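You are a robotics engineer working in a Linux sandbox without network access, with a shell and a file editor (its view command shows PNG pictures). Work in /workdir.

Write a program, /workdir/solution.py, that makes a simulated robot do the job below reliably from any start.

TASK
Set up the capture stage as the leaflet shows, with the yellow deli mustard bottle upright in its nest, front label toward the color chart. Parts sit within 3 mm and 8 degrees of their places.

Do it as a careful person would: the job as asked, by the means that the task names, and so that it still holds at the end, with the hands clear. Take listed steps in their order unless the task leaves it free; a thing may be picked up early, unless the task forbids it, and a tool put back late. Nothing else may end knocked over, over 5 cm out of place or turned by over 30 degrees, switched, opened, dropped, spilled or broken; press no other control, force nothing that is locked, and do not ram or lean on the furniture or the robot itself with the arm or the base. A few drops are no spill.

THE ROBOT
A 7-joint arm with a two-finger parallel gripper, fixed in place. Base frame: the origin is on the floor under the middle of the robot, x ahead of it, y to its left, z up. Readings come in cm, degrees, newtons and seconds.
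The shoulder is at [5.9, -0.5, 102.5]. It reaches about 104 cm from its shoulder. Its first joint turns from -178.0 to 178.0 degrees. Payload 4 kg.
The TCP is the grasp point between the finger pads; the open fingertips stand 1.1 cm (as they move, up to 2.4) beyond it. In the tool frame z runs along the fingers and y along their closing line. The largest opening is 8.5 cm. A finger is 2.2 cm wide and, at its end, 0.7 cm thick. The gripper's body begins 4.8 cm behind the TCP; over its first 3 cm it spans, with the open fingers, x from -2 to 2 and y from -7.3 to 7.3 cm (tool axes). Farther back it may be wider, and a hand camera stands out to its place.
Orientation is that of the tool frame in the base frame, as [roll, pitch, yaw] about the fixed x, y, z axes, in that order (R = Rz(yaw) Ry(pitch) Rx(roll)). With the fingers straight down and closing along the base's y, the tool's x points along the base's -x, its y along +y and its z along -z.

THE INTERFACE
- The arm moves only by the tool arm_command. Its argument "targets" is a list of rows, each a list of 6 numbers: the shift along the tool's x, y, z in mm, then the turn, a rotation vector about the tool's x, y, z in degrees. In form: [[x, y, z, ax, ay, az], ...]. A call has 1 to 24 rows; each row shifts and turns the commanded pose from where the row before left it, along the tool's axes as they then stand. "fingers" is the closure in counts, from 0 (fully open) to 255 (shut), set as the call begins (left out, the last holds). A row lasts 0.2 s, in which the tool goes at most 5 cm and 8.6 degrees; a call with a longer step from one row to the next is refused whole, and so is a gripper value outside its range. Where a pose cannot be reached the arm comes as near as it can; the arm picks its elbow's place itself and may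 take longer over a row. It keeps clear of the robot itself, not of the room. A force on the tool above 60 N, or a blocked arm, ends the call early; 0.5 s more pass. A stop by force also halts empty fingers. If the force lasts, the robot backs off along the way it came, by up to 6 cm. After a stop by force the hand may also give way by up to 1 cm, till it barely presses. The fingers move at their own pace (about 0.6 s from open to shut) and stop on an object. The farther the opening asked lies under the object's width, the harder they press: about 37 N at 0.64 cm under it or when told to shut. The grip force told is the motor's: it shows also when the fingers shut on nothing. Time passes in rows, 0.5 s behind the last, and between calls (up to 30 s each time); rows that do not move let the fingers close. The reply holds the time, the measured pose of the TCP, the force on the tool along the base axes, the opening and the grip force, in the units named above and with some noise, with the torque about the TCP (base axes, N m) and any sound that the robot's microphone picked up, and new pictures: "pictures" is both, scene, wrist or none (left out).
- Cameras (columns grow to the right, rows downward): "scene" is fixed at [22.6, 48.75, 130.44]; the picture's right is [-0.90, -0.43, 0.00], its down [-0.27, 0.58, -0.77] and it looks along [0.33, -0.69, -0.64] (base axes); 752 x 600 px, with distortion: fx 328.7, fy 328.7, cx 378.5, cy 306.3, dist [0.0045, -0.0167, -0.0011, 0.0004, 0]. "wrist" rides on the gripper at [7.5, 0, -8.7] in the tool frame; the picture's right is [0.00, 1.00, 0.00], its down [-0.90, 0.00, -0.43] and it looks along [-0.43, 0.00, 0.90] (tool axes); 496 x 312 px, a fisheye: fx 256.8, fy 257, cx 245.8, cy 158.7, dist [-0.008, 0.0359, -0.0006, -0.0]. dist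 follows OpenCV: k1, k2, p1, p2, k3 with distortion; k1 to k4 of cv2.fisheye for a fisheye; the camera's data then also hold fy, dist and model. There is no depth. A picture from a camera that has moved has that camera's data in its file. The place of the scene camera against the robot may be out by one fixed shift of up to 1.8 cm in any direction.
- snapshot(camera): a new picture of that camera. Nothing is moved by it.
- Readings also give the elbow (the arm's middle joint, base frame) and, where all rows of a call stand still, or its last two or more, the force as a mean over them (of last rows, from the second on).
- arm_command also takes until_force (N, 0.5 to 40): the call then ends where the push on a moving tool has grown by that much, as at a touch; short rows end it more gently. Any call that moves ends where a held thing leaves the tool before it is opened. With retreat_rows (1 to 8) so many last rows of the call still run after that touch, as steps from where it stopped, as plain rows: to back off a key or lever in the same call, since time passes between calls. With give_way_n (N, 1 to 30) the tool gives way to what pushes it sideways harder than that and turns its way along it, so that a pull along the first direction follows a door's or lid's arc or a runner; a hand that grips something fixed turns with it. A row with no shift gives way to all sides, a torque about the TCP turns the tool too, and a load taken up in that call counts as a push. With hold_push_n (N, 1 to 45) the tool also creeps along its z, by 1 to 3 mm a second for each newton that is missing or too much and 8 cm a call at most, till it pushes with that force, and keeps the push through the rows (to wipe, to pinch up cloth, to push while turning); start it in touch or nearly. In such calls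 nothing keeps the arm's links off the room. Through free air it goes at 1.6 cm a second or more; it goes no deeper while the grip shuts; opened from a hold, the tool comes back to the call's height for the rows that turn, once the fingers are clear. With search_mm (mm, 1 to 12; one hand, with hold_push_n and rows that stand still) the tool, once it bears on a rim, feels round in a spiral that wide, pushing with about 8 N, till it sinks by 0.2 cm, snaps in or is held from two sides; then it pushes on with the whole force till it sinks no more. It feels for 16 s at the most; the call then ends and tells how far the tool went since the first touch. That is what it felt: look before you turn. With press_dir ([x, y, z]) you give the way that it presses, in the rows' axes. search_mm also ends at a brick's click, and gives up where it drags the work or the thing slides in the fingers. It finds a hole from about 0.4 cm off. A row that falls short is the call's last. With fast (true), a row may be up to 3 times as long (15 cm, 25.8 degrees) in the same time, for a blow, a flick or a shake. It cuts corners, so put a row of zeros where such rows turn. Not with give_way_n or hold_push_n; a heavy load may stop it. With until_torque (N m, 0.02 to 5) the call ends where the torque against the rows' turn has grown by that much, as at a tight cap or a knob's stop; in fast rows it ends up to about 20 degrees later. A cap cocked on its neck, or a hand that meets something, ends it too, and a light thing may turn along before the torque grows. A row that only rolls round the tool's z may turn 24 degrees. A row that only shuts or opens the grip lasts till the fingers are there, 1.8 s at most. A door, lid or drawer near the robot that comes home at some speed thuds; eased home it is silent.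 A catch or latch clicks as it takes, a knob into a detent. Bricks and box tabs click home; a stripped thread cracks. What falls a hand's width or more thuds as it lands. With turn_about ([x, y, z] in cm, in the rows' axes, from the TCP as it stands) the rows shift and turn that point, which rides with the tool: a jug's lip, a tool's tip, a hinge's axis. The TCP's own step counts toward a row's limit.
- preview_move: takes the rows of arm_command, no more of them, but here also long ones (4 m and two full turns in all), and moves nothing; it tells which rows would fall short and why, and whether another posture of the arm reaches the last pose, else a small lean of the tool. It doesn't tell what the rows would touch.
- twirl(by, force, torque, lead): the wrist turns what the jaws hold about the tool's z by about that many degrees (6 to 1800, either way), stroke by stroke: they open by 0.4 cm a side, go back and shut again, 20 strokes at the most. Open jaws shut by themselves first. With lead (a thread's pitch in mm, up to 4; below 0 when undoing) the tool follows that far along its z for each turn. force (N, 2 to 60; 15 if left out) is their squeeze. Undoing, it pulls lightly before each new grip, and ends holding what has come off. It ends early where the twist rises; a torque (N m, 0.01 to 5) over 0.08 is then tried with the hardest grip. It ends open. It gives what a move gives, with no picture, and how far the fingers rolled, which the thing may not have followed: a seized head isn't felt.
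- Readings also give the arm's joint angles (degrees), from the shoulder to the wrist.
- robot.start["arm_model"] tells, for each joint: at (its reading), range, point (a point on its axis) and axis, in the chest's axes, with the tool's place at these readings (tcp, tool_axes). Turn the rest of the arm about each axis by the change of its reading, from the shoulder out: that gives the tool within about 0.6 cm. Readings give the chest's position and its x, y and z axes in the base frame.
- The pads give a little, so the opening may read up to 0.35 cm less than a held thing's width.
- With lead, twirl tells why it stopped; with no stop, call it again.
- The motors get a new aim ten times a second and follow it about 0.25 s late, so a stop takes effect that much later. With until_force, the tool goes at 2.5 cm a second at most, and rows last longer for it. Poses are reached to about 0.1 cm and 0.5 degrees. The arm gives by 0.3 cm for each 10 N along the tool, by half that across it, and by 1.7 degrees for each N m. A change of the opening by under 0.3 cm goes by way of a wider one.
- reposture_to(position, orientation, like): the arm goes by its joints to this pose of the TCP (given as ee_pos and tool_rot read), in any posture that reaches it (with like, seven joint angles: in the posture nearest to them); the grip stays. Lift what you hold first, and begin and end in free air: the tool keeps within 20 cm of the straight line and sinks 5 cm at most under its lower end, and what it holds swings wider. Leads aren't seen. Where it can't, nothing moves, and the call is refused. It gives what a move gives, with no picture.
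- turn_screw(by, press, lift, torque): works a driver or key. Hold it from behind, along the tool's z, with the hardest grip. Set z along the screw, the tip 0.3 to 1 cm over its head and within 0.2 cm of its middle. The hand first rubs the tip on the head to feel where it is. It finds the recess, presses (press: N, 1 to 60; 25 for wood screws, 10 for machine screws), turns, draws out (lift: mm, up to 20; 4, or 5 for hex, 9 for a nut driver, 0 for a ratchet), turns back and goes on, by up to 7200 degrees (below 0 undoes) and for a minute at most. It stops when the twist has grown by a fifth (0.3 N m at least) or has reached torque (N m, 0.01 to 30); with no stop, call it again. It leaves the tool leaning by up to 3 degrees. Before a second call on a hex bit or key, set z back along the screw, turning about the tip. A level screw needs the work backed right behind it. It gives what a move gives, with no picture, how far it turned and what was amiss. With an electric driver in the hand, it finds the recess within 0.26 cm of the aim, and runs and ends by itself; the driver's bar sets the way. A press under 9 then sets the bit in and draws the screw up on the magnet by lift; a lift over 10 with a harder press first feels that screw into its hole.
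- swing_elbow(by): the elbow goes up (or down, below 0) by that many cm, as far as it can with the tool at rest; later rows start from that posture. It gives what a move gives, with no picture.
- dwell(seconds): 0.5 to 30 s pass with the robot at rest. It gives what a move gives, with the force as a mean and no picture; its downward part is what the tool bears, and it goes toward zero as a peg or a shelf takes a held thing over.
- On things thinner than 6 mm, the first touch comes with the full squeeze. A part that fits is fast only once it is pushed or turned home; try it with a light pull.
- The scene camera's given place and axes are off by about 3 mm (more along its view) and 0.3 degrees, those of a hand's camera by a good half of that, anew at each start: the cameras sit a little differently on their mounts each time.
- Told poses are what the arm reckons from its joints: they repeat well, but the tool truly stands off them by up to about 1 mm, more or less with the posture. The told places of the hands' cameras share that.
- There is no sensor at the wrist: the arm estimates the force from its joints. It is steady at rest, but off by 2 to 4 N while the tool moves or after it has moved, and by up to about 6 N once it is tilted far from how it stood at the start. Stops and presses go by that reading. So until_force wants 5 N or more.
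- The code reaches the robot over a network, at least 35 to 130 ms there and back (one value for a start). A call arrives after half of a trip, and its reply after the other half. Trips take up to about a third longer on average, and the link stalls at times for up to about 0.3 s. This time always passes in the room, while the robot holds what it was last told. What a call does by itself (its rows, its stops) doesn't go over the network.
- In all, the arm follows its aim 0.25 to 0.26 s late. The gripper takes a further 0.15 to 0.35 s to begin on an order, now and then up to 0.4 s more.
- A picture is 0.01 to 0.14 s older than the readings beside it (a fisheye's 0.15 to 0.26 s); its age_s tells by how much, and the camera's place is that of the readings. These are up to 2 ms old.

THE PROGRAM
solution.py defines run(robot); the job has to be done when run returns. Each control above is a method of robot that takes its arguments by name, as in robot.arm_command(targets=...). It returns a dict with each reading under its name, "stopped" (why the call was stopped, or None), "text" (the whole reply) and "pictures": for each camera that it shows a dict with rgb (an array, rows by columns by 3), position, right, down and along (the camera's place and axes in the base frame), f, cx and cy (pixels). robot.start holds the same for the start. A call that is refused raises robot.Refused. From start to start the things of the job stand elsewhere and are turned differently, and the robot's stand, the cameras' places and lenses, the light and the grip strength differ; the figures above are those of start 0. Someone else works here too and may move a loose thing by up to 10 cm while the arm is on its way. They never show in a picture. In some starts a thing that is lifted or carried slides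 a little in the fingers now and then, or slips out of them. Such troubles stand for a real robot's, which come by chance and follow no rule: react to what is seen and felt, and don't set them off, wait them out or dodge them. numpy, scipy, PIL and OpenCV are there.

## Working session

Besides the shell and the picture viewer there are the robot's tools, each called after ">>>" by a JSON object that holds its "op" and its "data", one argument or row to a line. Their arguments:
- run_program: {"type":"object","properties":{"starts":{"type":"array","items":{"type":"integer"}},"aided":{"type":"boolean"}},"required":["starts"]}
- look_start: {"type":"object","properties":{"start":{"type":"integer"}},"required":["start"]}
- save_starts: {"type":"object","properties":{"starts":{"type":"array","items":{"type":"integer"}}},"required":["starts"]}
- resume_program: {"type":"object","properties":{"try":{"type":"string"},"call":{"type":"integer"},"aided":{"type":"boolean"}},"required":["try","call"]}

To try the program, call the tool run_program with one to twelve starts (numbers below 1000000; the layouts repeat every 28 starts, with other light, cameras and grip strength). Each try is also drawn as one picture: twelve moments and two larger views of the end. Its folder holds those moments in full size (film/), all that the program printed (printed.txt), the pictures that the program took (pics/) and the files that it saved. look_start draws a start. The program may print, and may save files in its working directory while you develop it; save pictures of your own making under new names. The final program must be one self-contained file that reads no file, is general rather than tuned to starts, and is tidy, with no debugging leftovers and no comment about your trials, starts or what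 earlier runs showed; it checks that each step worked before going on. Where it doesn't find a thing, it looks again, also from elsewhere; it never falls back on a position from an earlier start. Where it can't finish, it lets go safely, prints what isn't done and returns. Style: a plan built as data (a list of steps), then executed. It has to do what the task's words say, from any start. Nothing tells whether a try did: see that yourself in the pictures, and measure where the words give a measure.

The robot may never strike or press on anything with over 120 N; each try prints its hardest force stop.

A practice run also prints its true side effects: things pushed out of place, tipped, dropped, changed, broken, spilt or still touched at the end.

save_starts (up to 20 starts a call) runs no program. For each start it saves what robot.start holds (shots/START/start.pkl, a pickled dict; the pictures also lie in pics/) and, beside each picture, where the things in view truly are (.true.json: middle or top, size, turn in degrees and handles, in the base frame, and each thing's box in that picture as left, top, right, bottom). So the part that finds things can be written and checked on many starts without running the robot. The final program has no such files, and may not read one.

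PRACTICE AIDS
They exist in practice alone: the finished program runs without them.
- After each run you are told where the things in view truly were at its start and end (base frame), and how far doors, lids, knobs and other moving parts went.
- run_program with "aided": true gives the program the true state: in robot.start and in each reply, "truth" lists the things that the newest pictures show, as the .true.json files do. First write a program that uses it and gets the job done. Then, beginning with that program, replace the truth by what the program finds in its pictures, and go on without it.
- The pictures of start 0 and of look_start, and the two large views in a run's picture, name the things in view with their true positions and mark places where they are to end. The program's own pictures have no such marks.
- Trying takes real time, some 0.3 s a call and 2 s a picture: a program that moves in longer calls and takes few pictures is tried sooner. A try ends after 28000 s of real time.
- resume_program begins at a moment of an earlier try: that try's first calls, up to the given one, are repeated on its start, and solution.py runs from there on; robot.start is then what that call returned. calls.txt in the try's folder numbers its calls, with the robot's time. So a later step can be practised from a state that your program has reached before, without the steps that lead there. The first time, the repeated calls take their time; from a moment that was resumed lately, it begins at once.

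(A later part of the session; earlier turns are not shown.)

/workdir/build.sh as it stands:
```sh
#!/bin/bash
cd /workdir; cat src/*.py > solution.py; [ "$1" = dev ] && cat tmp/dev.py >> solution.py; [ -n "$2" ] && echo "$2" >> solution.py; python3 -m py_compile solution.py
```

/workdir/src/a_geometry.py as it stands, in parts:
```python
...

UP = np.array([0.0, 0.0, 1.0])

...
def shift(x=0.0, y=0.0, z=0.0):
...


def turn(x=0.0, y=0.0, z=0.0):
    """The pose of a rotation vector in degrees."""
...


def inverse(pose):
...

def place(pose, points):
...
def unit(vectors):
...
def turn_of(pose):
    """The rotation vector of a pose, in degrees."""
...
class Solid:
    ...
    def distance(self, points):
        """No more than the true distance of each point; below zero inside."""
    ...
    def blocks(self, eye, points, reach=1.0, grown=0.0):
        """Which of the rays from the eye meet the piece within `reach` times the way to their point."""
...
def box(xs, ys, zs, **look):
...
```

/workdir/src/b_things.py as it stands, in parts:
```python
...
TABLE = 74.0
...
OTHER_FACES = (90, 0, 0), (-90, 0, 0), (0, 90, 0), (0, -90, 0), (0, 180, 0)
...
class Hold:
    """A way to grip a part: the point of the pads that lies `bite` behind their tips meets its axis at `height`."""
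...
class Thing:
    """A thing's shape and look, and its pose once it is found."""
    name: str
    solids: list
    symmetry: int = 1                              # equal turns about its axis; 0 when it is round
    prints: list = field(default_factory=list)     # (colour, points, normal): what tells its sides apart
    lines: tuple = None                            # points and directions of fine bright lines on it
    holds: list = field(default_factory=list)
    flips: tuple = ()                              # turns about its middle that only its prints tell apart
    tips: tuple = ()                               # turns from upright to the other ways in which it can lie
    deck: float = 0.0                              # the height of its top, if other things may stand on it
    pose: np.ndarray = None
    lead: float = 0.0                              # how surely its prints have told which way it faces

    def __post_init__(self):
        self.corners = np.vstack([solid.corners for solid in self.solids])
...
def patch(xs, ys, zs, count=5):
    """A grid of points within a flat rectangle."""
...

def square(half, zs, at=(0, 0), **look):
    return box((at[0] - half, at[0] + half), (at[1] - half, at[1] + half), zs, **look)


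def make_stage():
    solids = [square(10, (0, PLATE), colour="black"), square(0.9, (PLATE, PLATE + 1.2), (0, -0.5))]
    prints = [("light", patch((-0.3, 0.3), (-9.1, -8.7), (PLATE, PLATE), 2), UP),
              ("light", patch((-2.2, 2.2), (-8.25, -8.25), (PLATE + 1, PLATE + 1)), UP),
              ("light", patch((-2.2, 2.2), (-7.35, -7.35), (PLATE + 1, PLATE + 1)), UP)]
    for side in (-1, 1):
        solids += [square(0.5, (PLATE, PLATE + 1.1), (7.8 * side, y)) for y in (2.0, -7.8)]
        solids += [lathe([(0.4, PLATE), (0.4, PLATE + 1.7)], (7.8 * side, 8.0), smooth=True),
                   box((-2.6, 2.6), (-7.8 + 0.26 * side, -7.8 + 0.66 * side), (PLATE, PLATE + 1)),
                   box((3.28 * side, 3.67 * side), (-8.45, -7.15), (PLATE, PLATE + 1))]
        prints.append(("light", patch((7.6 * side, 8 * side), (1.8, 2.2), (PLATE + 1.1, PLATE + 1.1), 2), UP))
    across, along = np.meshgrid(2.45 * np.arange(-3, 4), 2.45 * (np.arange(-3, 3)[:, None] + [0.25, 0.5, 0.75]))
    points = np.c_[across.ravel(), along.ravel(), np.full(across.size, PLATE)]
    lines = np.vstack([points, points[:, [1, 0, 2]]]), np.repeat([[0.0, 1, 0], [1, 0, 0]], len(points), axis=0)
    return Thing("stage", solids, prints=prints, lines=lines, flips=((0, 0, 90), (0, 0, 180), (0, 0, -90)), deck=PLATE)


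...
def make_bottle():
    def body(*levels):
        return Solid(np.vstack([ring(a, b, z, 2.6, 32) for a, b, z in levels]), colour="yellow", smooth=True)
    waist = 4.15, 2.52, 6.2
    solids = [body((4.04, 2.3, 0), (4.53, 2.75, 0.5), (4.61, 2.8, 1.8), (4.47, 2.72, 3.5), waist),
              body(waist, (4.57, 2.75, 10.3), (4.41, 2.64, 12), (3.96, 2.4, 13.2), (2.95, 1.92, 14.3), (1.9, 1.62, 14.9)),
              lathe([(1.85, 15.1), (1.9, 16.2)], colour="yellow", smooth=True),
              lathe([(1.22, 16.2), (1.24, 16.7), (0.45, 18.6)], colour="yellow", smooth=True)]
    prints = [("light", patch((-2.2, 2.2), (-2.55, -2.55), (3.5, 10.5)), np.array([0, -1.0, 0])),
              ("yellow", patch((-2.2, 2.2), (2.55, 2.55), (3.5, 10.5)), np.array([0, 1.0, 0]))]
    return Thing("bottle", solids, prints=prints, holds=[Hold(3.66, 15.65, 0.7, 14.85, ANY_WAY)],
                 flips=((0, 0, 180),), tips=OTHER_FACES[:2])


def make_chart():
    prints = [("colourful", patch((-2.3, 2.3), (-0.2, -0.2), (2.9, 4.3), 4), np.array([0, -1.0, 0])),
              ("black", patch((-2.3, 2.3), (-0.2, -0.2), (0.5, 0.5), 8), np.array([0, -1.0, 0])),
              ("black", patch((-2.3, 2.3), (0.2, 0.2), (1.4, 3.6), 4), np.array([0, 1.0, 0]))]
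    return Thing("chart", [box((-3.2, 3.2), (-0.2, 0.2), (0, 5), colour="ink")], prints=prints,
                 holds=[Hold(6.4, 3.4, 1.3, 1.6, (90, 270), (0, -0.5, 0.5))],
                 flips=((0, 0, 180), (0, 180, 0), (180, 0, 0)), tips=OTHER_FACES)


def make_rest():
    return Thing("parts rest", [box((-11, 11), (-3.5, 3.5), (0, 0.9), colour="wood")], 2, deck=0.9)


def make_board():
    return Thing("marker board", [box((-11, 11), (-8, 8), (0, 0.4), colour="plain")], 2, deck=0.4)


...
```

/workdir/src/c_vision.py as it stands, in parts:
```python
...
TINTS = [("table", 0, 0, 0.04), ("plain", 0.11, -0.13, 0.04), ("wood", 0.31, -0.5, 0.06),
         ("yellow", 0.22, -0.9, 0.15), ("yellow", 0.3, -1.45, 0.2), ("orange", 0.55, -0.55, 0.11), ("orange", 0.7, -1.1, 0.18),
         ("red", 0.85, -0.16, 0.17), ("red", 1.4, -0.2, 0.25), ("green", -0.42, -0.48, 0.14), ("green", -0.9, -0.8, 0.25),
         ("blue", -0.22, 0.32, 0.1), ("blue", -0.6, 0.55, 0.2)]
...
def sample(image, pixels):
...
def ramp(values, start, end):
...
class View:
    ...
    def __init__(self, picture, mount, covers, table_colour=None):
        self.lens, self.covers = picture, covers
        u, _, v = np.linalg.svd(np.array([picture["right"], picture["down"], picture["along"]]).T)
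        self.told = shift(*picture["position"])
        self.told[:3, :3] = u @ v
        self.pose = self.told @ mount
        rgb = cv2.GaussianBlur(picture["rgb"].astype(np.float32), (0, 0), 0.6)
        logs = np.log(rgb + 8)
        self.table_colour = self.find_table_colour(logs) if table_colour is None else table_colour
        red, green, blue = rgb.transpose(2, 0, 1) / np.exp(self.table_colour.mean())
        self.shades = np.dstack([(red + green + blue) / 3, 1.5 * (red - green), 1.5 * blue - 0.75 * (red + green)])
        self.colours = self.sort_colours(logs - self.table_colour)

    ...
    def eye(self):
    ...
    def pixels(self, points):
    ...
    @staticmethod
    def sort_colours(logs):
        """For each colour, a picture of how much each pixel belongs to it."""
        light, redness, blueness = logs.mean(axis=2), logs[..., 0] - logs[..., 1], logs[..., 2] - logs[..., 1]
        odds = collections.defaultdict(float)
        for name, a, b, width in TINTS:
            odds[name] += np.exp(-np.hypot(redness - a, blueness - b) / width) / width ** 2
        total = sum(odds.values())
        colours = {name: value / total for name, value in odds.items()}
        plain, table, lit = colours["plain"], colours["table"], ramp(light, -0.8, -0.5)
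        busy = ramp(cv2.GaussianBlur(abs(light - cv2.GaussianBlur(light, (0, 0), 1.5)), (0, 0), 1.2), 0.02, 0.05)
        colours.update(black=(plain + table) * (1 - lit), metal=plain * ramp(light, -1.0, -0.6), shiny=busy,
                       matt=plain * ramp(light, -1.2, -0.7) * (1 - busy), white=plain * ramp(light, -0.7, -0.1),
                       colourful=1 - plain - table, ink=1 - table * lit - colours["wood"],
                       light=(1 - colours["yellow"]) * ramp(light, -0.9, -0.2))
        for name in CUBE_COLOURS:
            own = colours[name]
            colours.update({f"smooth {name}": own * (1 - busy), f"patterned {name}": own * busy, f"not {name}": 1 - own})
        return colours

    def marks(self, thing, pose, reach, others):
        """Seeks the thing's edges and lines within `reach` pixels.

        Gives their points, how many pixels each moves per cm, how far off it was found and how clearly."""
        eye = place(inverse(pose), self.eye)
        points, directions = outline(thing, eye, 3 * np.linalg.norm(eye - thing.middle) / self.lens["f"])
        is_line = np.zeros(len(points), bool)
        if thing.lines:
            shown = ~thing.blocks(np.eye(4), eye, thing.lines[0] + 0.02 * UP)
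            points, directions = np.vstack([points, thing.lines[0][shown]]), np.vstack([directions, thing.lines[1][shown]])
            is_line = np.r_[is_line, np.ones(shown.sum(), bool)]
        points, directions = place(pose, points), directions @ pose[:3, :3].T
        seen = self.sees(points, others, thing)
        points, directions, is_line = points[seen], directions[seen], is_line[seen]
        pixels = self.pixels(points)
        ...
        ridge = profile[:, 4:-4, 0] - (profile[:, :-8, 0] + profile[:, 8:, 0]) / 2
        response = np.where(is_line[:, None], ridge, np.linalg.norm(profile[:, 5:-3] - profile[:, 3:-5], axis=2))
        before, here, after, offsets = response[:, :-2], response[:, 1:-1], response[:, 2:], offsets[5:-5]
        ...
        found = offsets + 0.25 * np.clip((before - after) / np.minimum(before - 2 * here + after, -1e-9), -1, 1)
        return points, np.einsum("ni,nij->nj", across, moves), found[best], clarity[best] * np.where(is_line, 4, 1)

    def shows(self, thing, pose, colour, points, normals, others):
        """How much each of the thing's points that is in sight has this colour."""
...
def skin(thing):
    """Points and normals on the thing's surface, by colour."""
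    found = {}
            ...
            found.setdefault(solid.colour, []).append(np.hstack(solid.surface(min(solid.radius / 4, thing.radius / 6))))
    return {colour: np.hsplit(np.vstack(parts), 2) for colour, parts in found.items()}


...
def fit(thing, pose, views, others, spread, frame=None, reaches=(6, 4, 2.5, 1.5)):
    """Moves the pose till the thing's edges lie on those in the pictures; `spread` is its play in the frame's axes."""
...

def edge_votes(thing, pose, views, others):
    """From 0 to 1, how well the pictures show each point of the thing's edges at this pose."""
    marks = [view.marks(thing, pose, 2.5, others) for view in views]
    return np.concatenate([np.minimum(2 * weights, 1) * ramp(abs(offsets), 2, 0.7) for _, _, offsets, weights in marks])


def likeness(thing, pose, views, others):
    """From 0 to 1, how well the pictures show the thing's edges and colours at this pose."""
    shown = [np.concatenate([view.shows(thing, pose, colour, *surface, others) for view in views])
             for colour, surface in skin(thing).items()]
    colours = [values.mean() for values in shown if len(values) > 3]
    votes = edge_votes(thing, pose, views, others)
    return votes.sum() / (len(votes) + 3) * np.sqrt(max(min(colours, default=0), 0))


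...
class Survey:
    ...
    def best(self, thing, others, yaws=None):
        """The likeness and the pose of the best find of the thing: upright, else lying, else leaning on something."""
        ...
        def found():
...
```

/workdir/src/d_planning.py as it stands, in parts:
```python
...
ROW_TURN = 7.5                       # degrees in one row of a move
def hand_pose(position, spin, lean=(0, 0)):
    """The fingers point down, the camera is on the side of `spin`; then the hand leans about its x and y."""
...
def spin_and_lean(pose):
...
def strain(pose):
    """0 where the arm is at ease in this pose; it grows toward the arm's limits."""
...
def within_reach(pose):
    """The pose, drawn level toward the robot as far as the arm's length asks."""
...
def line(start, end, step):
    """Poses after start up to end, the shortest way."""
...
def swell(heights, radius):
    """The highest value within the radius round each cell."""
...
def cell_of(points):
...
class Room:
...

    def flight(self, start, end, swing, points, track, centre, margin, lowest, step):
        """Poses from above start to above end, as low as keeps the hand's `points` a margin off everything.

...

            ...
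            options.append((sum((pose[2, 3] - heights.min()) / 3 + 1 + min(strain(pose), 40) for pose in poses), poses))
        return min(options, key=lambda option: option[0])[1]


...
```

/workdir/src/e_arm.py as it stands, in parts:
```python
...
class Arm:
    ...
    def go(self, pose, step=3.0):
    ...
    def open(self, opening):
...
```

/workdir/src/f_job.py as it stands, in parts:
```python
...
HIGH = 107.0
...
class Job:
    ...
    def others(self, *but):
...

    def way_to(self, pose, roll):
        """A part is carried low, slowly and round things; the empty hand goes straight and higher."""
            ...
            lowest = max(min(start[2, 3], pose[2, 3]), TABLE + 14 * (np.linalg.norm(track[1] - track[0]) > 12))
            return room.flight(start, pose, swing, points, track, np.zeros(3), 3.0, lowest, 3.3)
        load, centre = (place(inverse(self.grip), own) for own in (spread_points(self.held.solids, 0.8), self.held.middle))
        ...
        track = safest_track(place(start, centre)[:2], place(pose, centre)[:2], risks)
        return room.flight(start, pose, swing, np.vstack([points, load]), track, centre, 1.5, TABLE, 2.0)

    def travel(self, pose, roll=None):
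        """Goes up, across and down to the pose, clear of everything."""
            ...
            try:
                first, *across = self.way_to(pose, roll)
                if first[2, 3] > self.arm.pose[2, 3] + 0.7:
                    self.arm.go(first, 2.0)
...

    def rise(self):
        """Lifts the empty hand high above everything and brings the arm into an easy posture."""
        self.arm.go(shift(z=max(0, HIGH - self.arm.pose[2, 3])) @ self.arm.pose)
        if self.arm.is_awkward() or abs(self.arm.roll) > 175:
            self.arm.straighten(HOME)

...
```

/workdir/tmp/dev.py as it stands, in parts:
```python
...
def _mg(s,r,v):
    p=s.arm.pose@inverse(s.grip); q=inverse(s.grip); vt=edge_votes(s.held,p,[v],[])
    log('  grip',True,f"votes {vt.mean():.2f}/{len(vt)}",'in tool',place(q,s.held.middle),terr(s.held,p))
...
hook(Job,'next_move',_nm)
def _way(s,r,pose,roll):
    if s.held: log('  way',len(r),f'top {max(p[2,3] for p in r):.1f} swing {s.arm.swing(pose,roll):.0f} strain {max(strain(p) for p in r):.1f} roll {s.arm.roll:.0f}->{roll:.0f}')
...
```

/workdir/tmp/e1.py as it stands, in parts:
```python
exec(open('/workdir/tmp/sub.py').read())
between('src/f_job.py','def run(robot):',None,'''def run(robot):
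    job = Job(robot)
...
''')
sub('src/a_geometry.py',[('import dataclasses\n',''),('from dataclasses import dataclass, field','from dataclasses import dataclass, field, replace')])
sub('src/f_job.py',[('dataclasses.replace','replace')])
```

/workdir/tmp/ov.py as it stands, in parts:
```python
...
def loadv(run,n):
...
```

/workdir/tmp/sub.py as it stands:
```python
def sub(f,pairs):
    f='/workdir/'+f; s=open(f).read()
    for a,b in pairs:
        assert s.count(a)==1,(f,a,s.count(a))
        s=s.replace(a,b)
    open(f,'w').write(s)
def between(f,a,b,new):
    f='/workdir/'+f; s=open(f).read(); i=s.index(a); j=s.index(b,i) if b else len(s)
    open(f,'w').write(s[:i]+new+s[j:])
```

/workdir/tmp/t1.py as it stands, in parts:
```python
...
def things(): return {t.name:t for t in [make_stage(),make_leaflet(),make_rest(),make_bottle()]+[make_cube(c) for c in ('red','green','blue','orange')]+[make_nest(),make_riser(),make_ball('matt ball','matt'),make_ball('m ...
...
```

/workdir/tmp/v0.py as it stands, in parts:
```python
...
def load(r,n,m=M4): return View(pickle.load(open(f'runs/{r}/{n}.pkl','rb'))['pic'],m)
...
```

```bash
cd /workdir && awk '/MOVE chart/{f=1} f' runs/016_start7/log.txt | grep -v '  stage' | head -14 | cut -c1-480; cat > tmp/t7.py <<'EOF'
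exec(open('tmp/ov.py').read().split("if __name__")[0])
import os
out=[]
for f in sorted(glob.glob('runs/01[346]_start*/')):
    n=1; best=None
    while os.path.exists(f+f'v{n}.pkl'):
        d=pickle.load(open(f+f'v{n}.pkl','rb')); T=d['truth'].get('chart')
        if T and d['held']=='chart' and T['tilt']<2 and best is None: best=n,T
        n+=1
    if best:
        d,J,v=loadv(f.split('/')[1],best[0]); T=best[1]; P=shift(*T['centre'])@turn(z=T['yaw'])@shift(z=-2.5)
        xs,zs=np.meshgrid(np.arange(-4,4,.02),np.arange(5.5,-.5,-.02))
        im=sample(v.lens['rgb'].astype(np.float32),v.pixels(place(P,np.dstack([xs,0*xs-.2,zs])))).clip(0,255)
        im=(255*(im/255)**.7).astype(np.uint8)[:,:,::-1].copy()
        for x in range(-3,4): cv2.line(im,(int((x+4)*50),0),(int((x+4)*50),10),(0,255,255))
        for z in range(0,6): cv2.line(im,(0,int((5.5-z)*50)),(10,int((5.5-z)*50)),(0,255,255))
        out.append(im); print(f,best[0])
out=out[:6]
while len(out)%3: out.append(out[0]*0)
cv2.imwrite('tmp/a.png',np.vstack([np.hstack(out[i:i+3]) for i in range(0,len(out),3)]))
EOF
python3 tmp/t7.py
```

```text
[399 711s c69] MOVE chart True cost 4.9 w 6.4 roll -157 spin -173->180 lean [  0. -10.]->[  0. -10.] [ 73.93 -14.96  74.9 ] -> [57.52  7.26 75.35]
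[405 722s c69] look 91 [ 73.31 -15.01  83.81] J [   2   60   42   58  -44   67 -137] op 8.04
[405 722s c70] confirm chart True [75.08  0.4  75.6 ] like 0.58 lead 0.00 err [-1.82 16.   -1.8 ] yaw -9.4 tilt 90.0/0
[407 726s c70] look 92 [69.04 -5.64 90.12] J [ -6  47  22  69 -44  68 -81] op 8.04
[407 726s c71] confirm chart True [69.95 12.92 75.6 ] like 0.71 lead 0.00 err [-1.95 28.43 -1.8 ] yaw 173.4 tilt 90.0/0
[409 733s c71] EXC in follow FellShort('the arm fell short of its pose') t: 733.1 | ee_pos: [63.25, 2.13, 102.84] | tool_rot: [-179.9, 24.9, -48.2] | wrist_force: [1.8, -0.8, -2.0] | torque: [0.05, 0.22, 0.05] | opening: 8.04 | grip_force: 0.1 | joint angles: [-10.8, 58.7, -24.6, 21.7, 1.1, 117.4, -53.2] | elbow: [41.08, -7.32, 124.59] | out of reach, approached as far as the arm can: row 12 (row 12: joint 6 at its end (1 is at the shoulder); short by 0.7 cm and 4.0 degrees) 
[410 734s c71] EXC in follow FellShort('the arm fell short of its pose') t: 734.0 | ee_pos: [62.67, 2.24, 102.94] | tool_rot: [-179.8, 24.7, -44.7] | wrist_force: [1.5, -1.7, -2.1] | torque: [0.14, 0.22, 0.04] | opening: 8.04 | grip_force: 0.1 | joint angles: [-10.4, 58.2, -24.5, 22.6, 1.8, 117.8, -50.2] | elbow: [40.9, -7.01, 124.89] | out of reach, approached as far as the arm can: row 1 (row 1: joint 6 at its end (1 is at the shoulder); short by 0.5 cm and 4.0 degrees) | j
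[411 735s c71] EXC in follow FellShort('the arm fell short of its pose') t: 734.8 | ee_pos: [62.06, 2.5, 103.03] | tool_rot: [-179.2, 24.6, -40.8] | wrist_force: [0.5, -1.8, -1.2] | torque: [0.12, 0.07, -0.12] | opening: 8.04 | grip_force: 0.1 | joint angles: [-9.2, 56.9, -19.4, 24.4, -1.7, 117.6, -45.6] | elbow: [40.57, -6.21, 125.58] | out of reach, approached as far as the arm can: row 1 (row 1: joint 6 at its end (1 is at the shoulder); short by 0.4 cm and 4.0 degrees) | 
[412 736s c72] EXC in follow FellShort('the arm fell short of its pose') t: 735.8 | ee_pos: [61.86, 2.52, 103.04] | tool_rot: [-179.1, 24.1, -38.2] | wrist_force: [0.5, -1.7, -1.0] | torque: [0.07, 0.07, -0.14] | opening: 8.04 | grip_force: 0.1 | joint angles: [-8.8, 56.6, -19.4, 24.8, -0.8, 117.6, -43.3] | elbow: [40.52, -5.89, 125.79] | out of reach, approached as far as the arm can: row 1 (row 1: joint 6 at its end (1 is at the shoulder); short by 0.3 cm and 5.0 degrees) |
[413 737s c72] EXC in follow FellShort('the arm fell short of its pose') t: 736.7 | ee_pos: [61.62, 2.57, 103.06] | tool_rot: [-178.6, 23.9, -35.5] | wrist_force: [0.5, -0.9, -0.7] | torque: [-0.12, 0.08, -0.15] | opening: 8.04 | grip_force: 0.0 | joint angles: [-7.9, 56.0, -15.9, 25.6, -2.9, 117.6, -39.9] | elbow: [40.4, -5.4, 126.21] | out of reach, approached as far as the arm can: row 1 (row 1: joint 6 at its end (1 is at the shoulder); short by 0.2 cm and 5.0 degrees) | 
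[414 738s c72] EXC in follow FellShort('the arm fell short of its pose') t: 737.6 | ee_pos: [61.45, 2.78, 102.97] | tool_rot: [-178.6, 23.4, -33.4] | wrist_force: [0.0, -1.4, -1.0] | torque: [0.04, 0.05, -0.13] | opening: 8.04 | grip_force: 0.0 | joint angles: [-7.5, 55.6, -15.9, 26.4, -2.2, 117.1, -38.1] | elbow: [40.21, -5.11, 126.39] | out of reach, approached as far as the arm can: row 1 (row 1: joint 6 at its end (1 is at the shoulder); short by 0.2 cm and 5.0 degrees) |
[415 739s c72] EXC in follow FellShort('the arm fell short of its pose') t: 738.6 | ee_pos: [61.46, 2.76, 103.06] | tool_rot: [-178.0, 22.9, -31.1] | wrist_force: [0.0, -0.9, -0.1] | torque: [-0.08, 0.06, -0.08] | opening: 8.04 | grip_force: 0.0 | joint angles: [-7.3, 55.4, -16.1, 26.5, -1.7, 117.1, -36.1] | elbow: [40.2, -5.02, 126.5] | out of reach, approached as far as the arm can: row 1 (row 1: joint 6 at its end (1 is at the shoulder); short by 0.2 cm and 5.0 degrees) | 
[416 739s c72] EXC in follow FellShort('the arm fell short of its pose') t: 739.4 | ee_pos: [61.39, 2.82, 103.08] | tool_rot: [-178.0, 22.9, -29.2] | wrist_force: [1.0, -1.3, 0.4] | torque: [-0.01, 0.11, -0.08] | opening: 8.04 | grip_force: 0.1 | joint angles: [-6.9, 55.8, -16.1, 25.6, -1.1, 117.9, -34.4] | elbow: [40.41, -4.7, 126.29] | out of reach, approached as far as the arm can: row 1 (row 1: joint 6 at its end (1 is at the shoulder); short by 0.2 cm and 5.0 degrees) | 
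[417 740s c72] EXC in follow FellShort('the arm fell short of its pose') t: 740.2 | ee_pos: [61.3, 2.88, 102.99] | tool_rot: [-177.4, 22.4, -26.9] | wrist_force: [1.4, -0.5, -0.2] | torque: [-0.11, 0.13, -0.05] | opening: 8.04 | grip_force: 0.1 | joint angles: [-6.8, 55.2, -16.3, 26.9, -0.6, 117.0, -32.4] | elbow: [40.1, -4.7, 126.61] | out of reach, approached as far as the arm can: row 1 (row 1: joint 6 at its end (1 is at the shoulder); short by 0.2 cm and 5.0 degrees) | j
runs/013_start0/ 74
runs/014_start1/ 48
runs/014_start3/ 47
runs/014_start4/ 52
runs/014_start5/ 47
runs/014_start6/ 48
runs/016_start2/ 52
```

View /workdir/tmp/a.png

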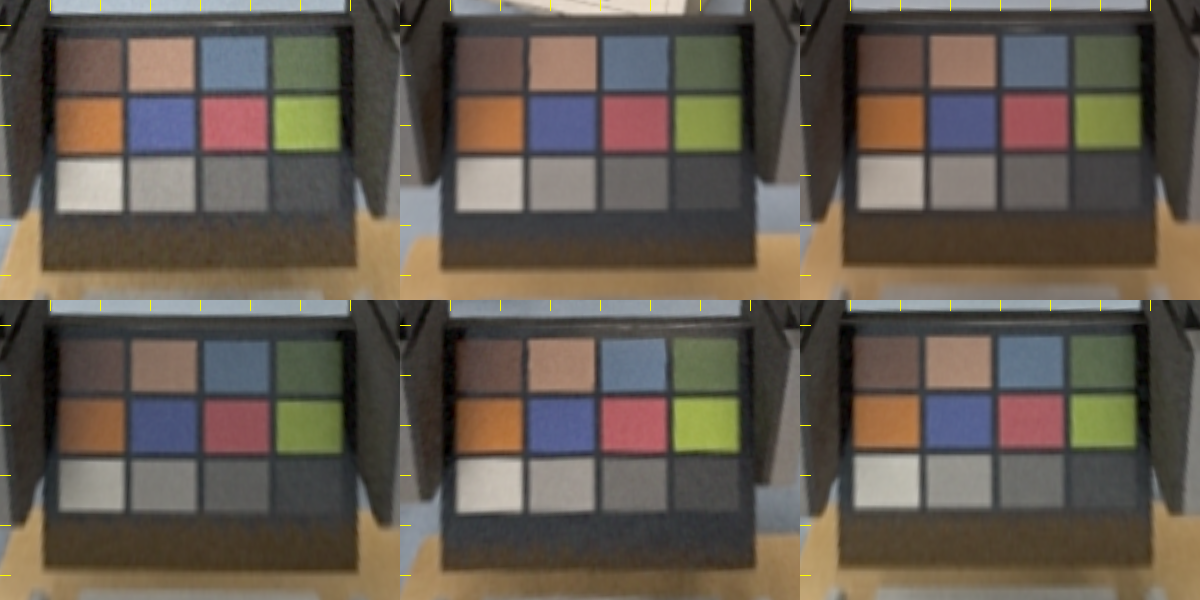

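```bash
cd /workdir && cp -r src tmp/src_016
cat > tmp/e2.py <<'EOF'
exec(open('/workdir/tmp/sub.py').read())
sub('src/b_things.py',[
('''    lines: tuple = None                            # points and directions of fine bright lines on it
''','''    paints: list = field(default_factory=list)     # the same, for colours that are not those of a whole solid
    lines: np.ndarray = None                       # rows of point, direction, normal and kind: bright 1, dark -1, border 0
'''),
('''def square(half''','''def strokes(points, direction, normal, kind):
    return np.hstack([points, np.tile([*direction, *normal, kind], (len(points), 1))])


def square(half'''),
('''    lines = np.vstack([points, points[:, [1, 0, 2]]]), np.repeat([[0.0, 1, 0], [1, 0, 0]], len(points), axis=0)
''','''    lines = np.vstack([strokes(points, BACK, UP, 1), strokes(points[:, [1, 0, 2]], RIGHT, UP, 1)])
'''),
('''(3.5, 10.5)), np.array([0, -1.0, 0])),''','''(3.5, 10.5)), -BACK),'''),
('''(3.5, 10.5)), np.array([0, 1.0, 0]))]''','''(3.5, 10.5)), BACK)]'''),
])
between('src/b_things.py','def make_chart','def make_rest','''def make_chart():
    def face(xs, zs):
        return np.array(list(itertools.product(xs, [-0.2], zs)))
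    columns, rows = 1.47 * np.arange(-1.5, 2), 3.0 + 1.21 * np.arange(-1, 2)
    xs, zs = np.add.outer(columns, [-0.45, -0.15, 0.15, 0.45]).ravel(), np.add.outer(rows, [-0.3, 0, 0.3]).ravel()
    lines = np.vstack([strokes(face((-1.47, 0, 1.47), zs), UP, -BACK, -1), strokes(face(xs, (2.395, 3.605)), RIGHT, -BACK, -1),
                       strokes(face((-2.88, 2.88), zs[3:]), UP, -BACK, 0), strokes(face(xs[:12], [1.24]), RIGHT, -BACK, 0)])
    paints = [("colourful", np.vstack([face(xs[1::2], zs[3:6]), face(xs[[5, 6, 13, 14]], zs[6:])]), -BACK),
              ("grey", face(xs[:12:2], zs[:3]), -BACK),
              ("black", patch((-2.7, 2.7), (0.2, 0.2), (1.4, 4.5), 6), BACK)]
    return Thing("chart", [box((-3.2, 3.2), (-0.2, 0.2), (0, 5))], prints=paints, paints=paints, lines=lines,
                 holds=[Hold(6.4, 3.4, 1.3, 1.6, (90, 270), (0, -0.5, 0.5))],
                 flips=((0, 0, 180), (0, 180, 0), (180, 0, 0)), tips=OTHER_FACES)


''')
sub('src/a_geometry.py',[('UP = np.array([0.0, 0.0, 1.0])','RIGHT, BACK, UP = np.eye(3)')])
sub('src/c_vision.py',[
('self.sort_colours(logs - self.table_colour)','self.sort_colours(logs - self.table_colour, ramp(rgb[..., 0], 235, 250))'),
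('''    def sort_colours(logs):
        """For each colour, a picture of how much each pixel belongs to it."""
        light, redness, blueness = logs.mean(axis=2), logs[..., 0] - logs[..., 1], logs[..., 2] - logs[..., 1]
        odds = collections.defaultdict(float)
        for name, a, b, width in TINTS:
            odds[name] += np.exp(-np.hypot(redness - a, blueness - b) / width) / width ** 2
        total = sum(odds.values())
        colours = {name: value / total for name, value in odds.items()}
''','''    def sort_colours(logs, clipped):
        """For each colour, a picture of how much each pixel belongs to it. Where red is clipped, it may be redder."""
        light, redness, blueness = logs.mean(axis=2), logs[..., 0] - logs[..., 1], logs[..., 2] - logs[..., 1]
        colours = collections.defaultdict(float)
        for redness in redness, redness + 1.5 * clipped * np.clip(redness - 0.11, 0, 0.25):
            odds = collections.defaultdict(float)
            for name, a, b, width in TINTS:
                odds[name] += np.exp(-np.hypot(redness - a, blueness - b) / width) / width ** 2
            total = sum(odds.values())
            colours.update({name: np.maximum(colours[name], value / total) for name, value in odds.items()})
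'''),
('''colourful=1 - plain - table, ink=1 - table * lit - colours["wood"],''','''colourful=1 - plain - table, grey=plain + table * (1 - lit),'''),
('''        is_line = np.zeros(len(points), bool)
        if thing.lines:
            shown = ~thing.blocks(np.eye(4), eye, thing.lines[0] + 0.02 * UP)
            points, directions = np.vstack([points, thing.lines[0][shown]]), np.vstack([directions, thing.lines[1][shown]])
            is_line = np.r_[is_line, np.ones(shown.sum(), bool)]
''','''        kinds = np.zeros(len(points))
        if thing.lines is not None:
            at, along, normals, kind = np.hsplit(thing.lines, [3, 6, 9])
            shown = ((unit(eye - at) * normals).sum(axis=1) > 0.25) & ~thing.blocks(np.eye(4), eye, at + 0.02 * normals)
            points, directions, kinds = np.r_[points, at[shown]], np.r_[directions, along[shown]], np.r_[kinds, kind[shown, 0]]
'''),
('points, directions, is_line = points[seen], directions[seen], is_line[seen]','points, directions, kinds = points[seen], directions[seen], kinds[seen, None]'),
('np.where(is_line[:, None], ridge, ','np.where(kinds, kinds * ridge, '),
('clarity[best] * np.where(is_line, 4, 1)','clarity[best] * np.where(kinds[:, 0] > 0, 4, 1)'),
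('''    return {colour: np.hsplit(np.vstack(parts), 2) for colour, parts in found.items()}
''','''    for colour, points, normal in thing.paints:
        found.setdefault(colour, []).append(np.hstack([points, np.tile(normal, (len(points), 1))]))
    return {colour: np.hsplit(np.vstack(parts), 2) for colour, parts in found.items()}
'''),
('''def edge_votes(thing, pose, views, others):
    """From 0 to 1, how well the pictures show each point of the thing's edges at this pose."""
    marks = [view.marks(thing, pose, 2.5, others) for view in views]
    return np.concatenate([np.minimum(2 * weights, 1) * ramp(abs(offsets), 2, 0.7) for _, _, offsets, weights in marks])


def likeness(thing, pose, views, others):
    """From 0 to 1, how well the pictures show the thing's edges and colours at this pose."""
    shown = [np.concatenate([view.shows(thing, pose, colour, *surface, others) for view in views])
             for colour, surface in skin(thing).items()]
    colours = [values.mean() for values in shown if len(values) > 3]
    votes = edge_votes(thing, pose, views, others)
    return votes.sum() / (len(votes) + 3) * np.sqrt(max(min(colours, default=0), 0))
''','''def edge_votes(thing, pose, view, others):
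    """The points of the thing's edges at this pose and, from 0 to 1, how well the view shows each."""
    points, _, offsets, weights = view.marks(thing, pose, 2.5, others)
    return points, np.minimum(2 * weights, 1) * ramp(abs(offsets), 2, 0.7)


def colour_vote(thing, pose, views, others):
    """From 0 to 1, how well the pictures show the worst of the thing's colours at this pose."""
    shown = [np.concatenate([view.shows(thing, pose, colour, *surface, others) for view in views])
             for colour, surface in skin(thing).items()]
    return np.sqrt(max(min((values.mean() for values in shown if len(values) > 3), default=0), 0))


def likeness(thing, pose, views, others):
    """From 0 to 1, how well the pictures show the thing's edges and colours at this pose, and not what it would hide."""
    votes = np.concatenate([edge_votes(thing, pose, view, others)[1] for view in views])
    hidden = [0.0] * 3
    for stage, view in itertools.product((other for other in others if other.deck and other.lines is not None), views):
        if stage.distance(stage.pose, place(pose, thing.middle)) < thing.radius:
            points, shown = edge_votes(stage, stage.pose, view, others)
            hidden += list(shown[thing.blocks(pose, view.eye, points, 1.0, -0.1)])
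    return votes.sum() / (len(votes) + 3) * colour_vote(thing, pose, views, others) * ramp(np.mean(hidden), 0.9, 0.55)
'''),
])
between('src/d_planning.py','    def flight(','        return min(options, key=lambda option: option[0])[1]','''    def flight(self, start, end, swing, points, track, centre, margin, lowest, step, level):
        """Poses from above start to above end, as low as keeps the hand's `points` a margin off everything.

        The point `centre` of the hand follows the track, and the hand spins by `swing` where that is easiest.
        It points straight down meanwhile if that eases the arm, or if `level` asks for it."""
        (spin, lean), (_, end_lean) = spin_and_lean(start), spin_and_lean(end)
        lengths = np.r_[0, np.cumsum(np.linalg.norm(np.diff(track, axis=0), axis=1) + 1e-6)]
        roof = swell(self.heights, margin + 0.5) + margin
        first, last = (spin, *lean), (spin + swing, *end_lean)
        windows = [(0, 1), (0, 0.3), (0.2, 0.5), (0.5, 0.8), (0.7, 1)][:5 if np.linalg.norm(np.subtract(last, first)) > 25 else 1]
        schedules = [((0, 0.2, 0.8, 1), (first, (spin, 0, 0), (spin + swing, 0, 0), last))]
        schedules += [(window, (first, last)) for window in windows if not level]

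        def along(parts, knots, values):
            return np.transpose([np.interp(parts, knots, column) for column in np.transpose(values)])

        def lifted(pose):
            above = place(pose, points)
            return shift(z=max((roof[cell_of(above)] - above[:, 2]).max(), 0)) @ pose

        options = []
        for schedule in schedules:
            parts = np.linspace(0, 1, 200)
            turning = np.linalg.norm(np.gradient(along(parts, *schedule), axis=0), axis=1)
            rows = np.cumsum(np.maximum(lengths[-1] / 200 / step, turning / ROW_TURN) + 1e-6)
            parts, poses = np.interp(np.linspace(rows[0], rows[-1], int(rows[-1]) + 2), rows, parts), []
            for at, angles in zip(along(parts * lengths[-1], lengths, track), along(parts, *schedule)):
                pose = hand_pose((0, 0, lowest), angles[0], angles[1:])
                poses.append(lifted(within_reach(lifted(shift(*at - place(pose, centre)[:2]) @ pose))))
            needed = ndimage.maximum_filter1d([pose[2, 3] for pose in poses], 3)
            needed[[0, -1]] = np.maximum(needed[[0, -1]], [start[2, 3], end[2, 3]])
            apart = abs(np.subtract.outer(*[np.arange(len(poses))] * 2))
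            heights = (needed - 0.75 * step * apart).max(axis=1)
            poses = [within_reach(shift(z=height - pose[2, 3]) @ pose) for pose, height in zip(poses, heights)]
            options.append((sum((pose[2, 3] - lowest) / 6 + 1 + min(strain(pose), 80) for pose in poses), poses))
''')
sub('src/f_job.py',[
('def way_to(self, pose, roll):','def way_to(self, pose, roll, level):'),
('3.0, lowest, 3.3)','3.0, lowest, 3.3, level)'),
('1.5, TABLE, 2.0)','1.5, TABLE, 2.0, level)'),
('self.way_to(pose, roll)\n','self.way_to(pose, roll, tries_left < 2)\n'),
('''        self.arm.go(shift(z=max(0, HIGH - self.arm.pose[2, 3])) @ self.arm.pose)
''','''        x, y, z = self.arm.pose[:3, 3]
        self.travel(within_reach(hand_pose((x, y, max(z, HIGH)), spin_and_lean(self.arm.pose)[0])), self.arm.roll)
'''),
])
sub('tmp/dev.py',[('def _way(s,r,pose,roll):','def _way(s,r,pose,roll,level):'),('edge_votes(s.held,p,[v],[])','edge_votes(s.held,p,v,[])[1]')])
EOF
python3 tmp/e2.py
cat > tmp/t8.py <<'EOF'
# chart model residuals
exec(open('tmp/ov.py').read().split("if __name__")[0])
import os
np.set_printoptions(suppress=True,precision=2,linewidth=200)
res=collections.defaultdict(list)
for f in sorted(glob.glob('runs/01[346]_start*/')):
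    n=1
    while os.path.exists(f+f'v{n}.pkl'):
        d=pickle.load(open(f+f'v{n}.pkl','rb')); T=d['truth'].get('chart')
        if T and T['tilt']<2 and np.linalg.norm(np.array(T['centre'])-d['pose'][:3,3])<9:
            d,J,v=loadv(f.split('/')[1],n); t=J.things['chart']; P=shift(*T['centre'])@turn(z=T['yaw'])@shift(z=-2.5)
            oth=J.others(t); v.covers=v.covers[:1]
            Q=fit(t,P,[v],oth,np.array([.3,.3,.3,3,3,3]),reaches=(4,2.5,1.5,1.5))
            pts,G,off,w=v.marks(t,Q,2,oth); L=place(inverse(Q),pts); g=G@Q[:3,:3]
            for l,gg,o,ww in zip(L,g,off,w):
                if ww<.3 or l[1]>0: continue
                for ax,vals in ((0,(-3.2,-2.88,-1.47,0,1.47,2.88,3.2)),(2,(0,1.24,2.395,3.605,5))):
                    for x in vals:
                        if abs(l[ax]-x)<1e-3 and abs(gg[ax])>abs(gg[2-ax]): res[ax,x].append(o/gg[ax])
            E=inverse(P)@Q
            cols={k:np.mean(v.shows(t,Q,k,*s,oth)).round(2) for k,s in skin(t).items() if k!='black'}
            print(f[5:],n,d['held'],place(E,t.middle)-t.middle,turn_of(E),f'like {likeness(t,Q,[v],oth):.2f}',*cols.values())
        n+=1
for k in sorted(res): print(k,len(res[k]),np.median(res[k]).round(3))
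EOF
python3 tmp/t8.py 2>&1 | tail -50
```

```text
013_start0/ 73 None [-0.02  0.09 -0.09] [-0.05 -0.07 -0.19] like 0.86 1.0 0.97
013_start0/ 74 chart [-0.04  0.11 -0.06] [ 0.57 -0.36  0.29] like 0.95 0.99 0.97
013_start0/ 75 chart [-0.04  0.15 -0.09] [-3.83 -0.3  -0.3 ] like 0.80 0.98 0.93
013_start0/ 76 None [-0.04  0.14 -0.07] [-0.17  0.01 -0.06] like 0.80 0.98 0.97
014_start1/ 47 None [ 0.08  0.09 -0.15] [-0.02 -0.08  0.35] like 0.86 0.99 0.96
014_start1/ 48 chart [-0.03  0.09 -0.01] [0.31 0.12 0.51] like 0.90 0.99 0.97
014_start1/ 49 chart [-0.02  0.06 -0.08] [-0.85 -0.11  0.19] like 0.85 0.99 0.93
014_start1/ 50 None [ 0.01  0.09 -0.08] [ 0.1   0.03 -0.44] like 0.78 0.99 0.98
014_start3/ 46 None [-0.04  0.16 -0.13] [ 0.46 -0.26 -0.08] like 0.88 1.0 0.97
014_start3/ 47 chart [-0.02  0.13 -0.03] [ 0.41 -0.13 -0.08] like 0.94 0.98 0.98
014_start3/ 48 chart [-0.07  0.17 -0.03] [-0.3  -0.15  0.21] like 0.90 0.99 0.94
014_start3/ 49 None [-0.03  0.12 -0.07] [-0.21 -0.15  0.22] like 0.77 0.98 0.98
014_start4/ 51 None [-0.02  0.19 -0.15] [ 0.24 -0.05 -0.59] like 0.82 0.99 0.97
014_start4/ 52 chart [ 0.   0.1 -0.1] [ 0.82  0.16 -0.33] like 0.90 0.97 0.98
014_start4/ 53 chart [-0.05  0.11 -0.06] [-0.77  0.11 -0.02] like 0.82 0.97 0.89
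014_start4/ 54 None [-0.07  0.13 -0.1 ] [-0.16 -0.05 -0.79] like 0.78 0.97 0.97
014_start5/ 46 None [-0.01  0.16 -0.12] [ 0.3   0.09 -0.13] like 0.85 1.0 0.97
014_start5/ 47 chart [-0.06  0.14 -0.07] [ 0.52 -0.2   0.06] like 0.93 1.0 0.98
014_start5/ 48 chart [-0.02  0.14 -0.05] [-0.06 -1.09  0.12] like 0.95 0.98 0.98
014_start5/ 49 None [ 0.03  0.16 -0.13] [ 0.32 -0.03 -0.32] like 0.97 0.99 0.98
014_start5/ 50 None [-0.    0.15 -0.16] [ 0.2  -0.06 -0.37] like 0.97 0.99 0.98
014_start5/ 51 chart [ 0.03  0.18 -0.13] [ 0.57 -0.08 -0.28] like 0.97 0.98 0.98
014_start6/ 47 None [-0.07  0.12 -0.13] [ 0.23 -0.19 -0.18] like 0.84 0.99 0.97
014_start6/ 48 chart [-0.11  0.15 -0.06] [ 0.17 -0.19 -0.03] like 0.91 0.99 0.97
014_start6/ 49 chart [-0.09  0.11 -0.09] [-0.62 -0.19  0.34] like 0.85 0.98 0.92
014_start6/ 50 None [-0.11  0.13 -0.09] [ 0.   -0.07 -0.12] like 0.83 0.98 0.97
016_start2/ 51 None [-0.04  0.12 -0.15] [ 0.06 -0.06  0.02] like 0.89 0.99 0.97
016_start2/ 52 chart [-0.03  0.09 -0.06] [0.84 0.07 0.26] like 0.94 0.98 0.97
016_start5/ 60 None [ 0.03  0.16 -0.14] [ 0.35  0.13 -0.1 ] like 0.86 1.0 0.98
016_start7/ 91 None [ 0.02  0.1  -0.14] [ 0.34 -0.4  -0.05] like 0.55 0.95 0.95
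(0, -3.2) 492 -0.001
(0, -2.88) 173 0.025
(0, -1.47) 261 0.005
(0, 0) 261 0.003
(0, 1.47) 261 -0.003
(0, 2.88) 180 -0.035
(0, 3.2) 514 -0.004
(2, 0) 648 0.004
(2, 1.24) 359 0.002
(2, 2.395) 479 -0.012
(2, 3.605) 479 0.002
(2, 5) 947 0.0
```

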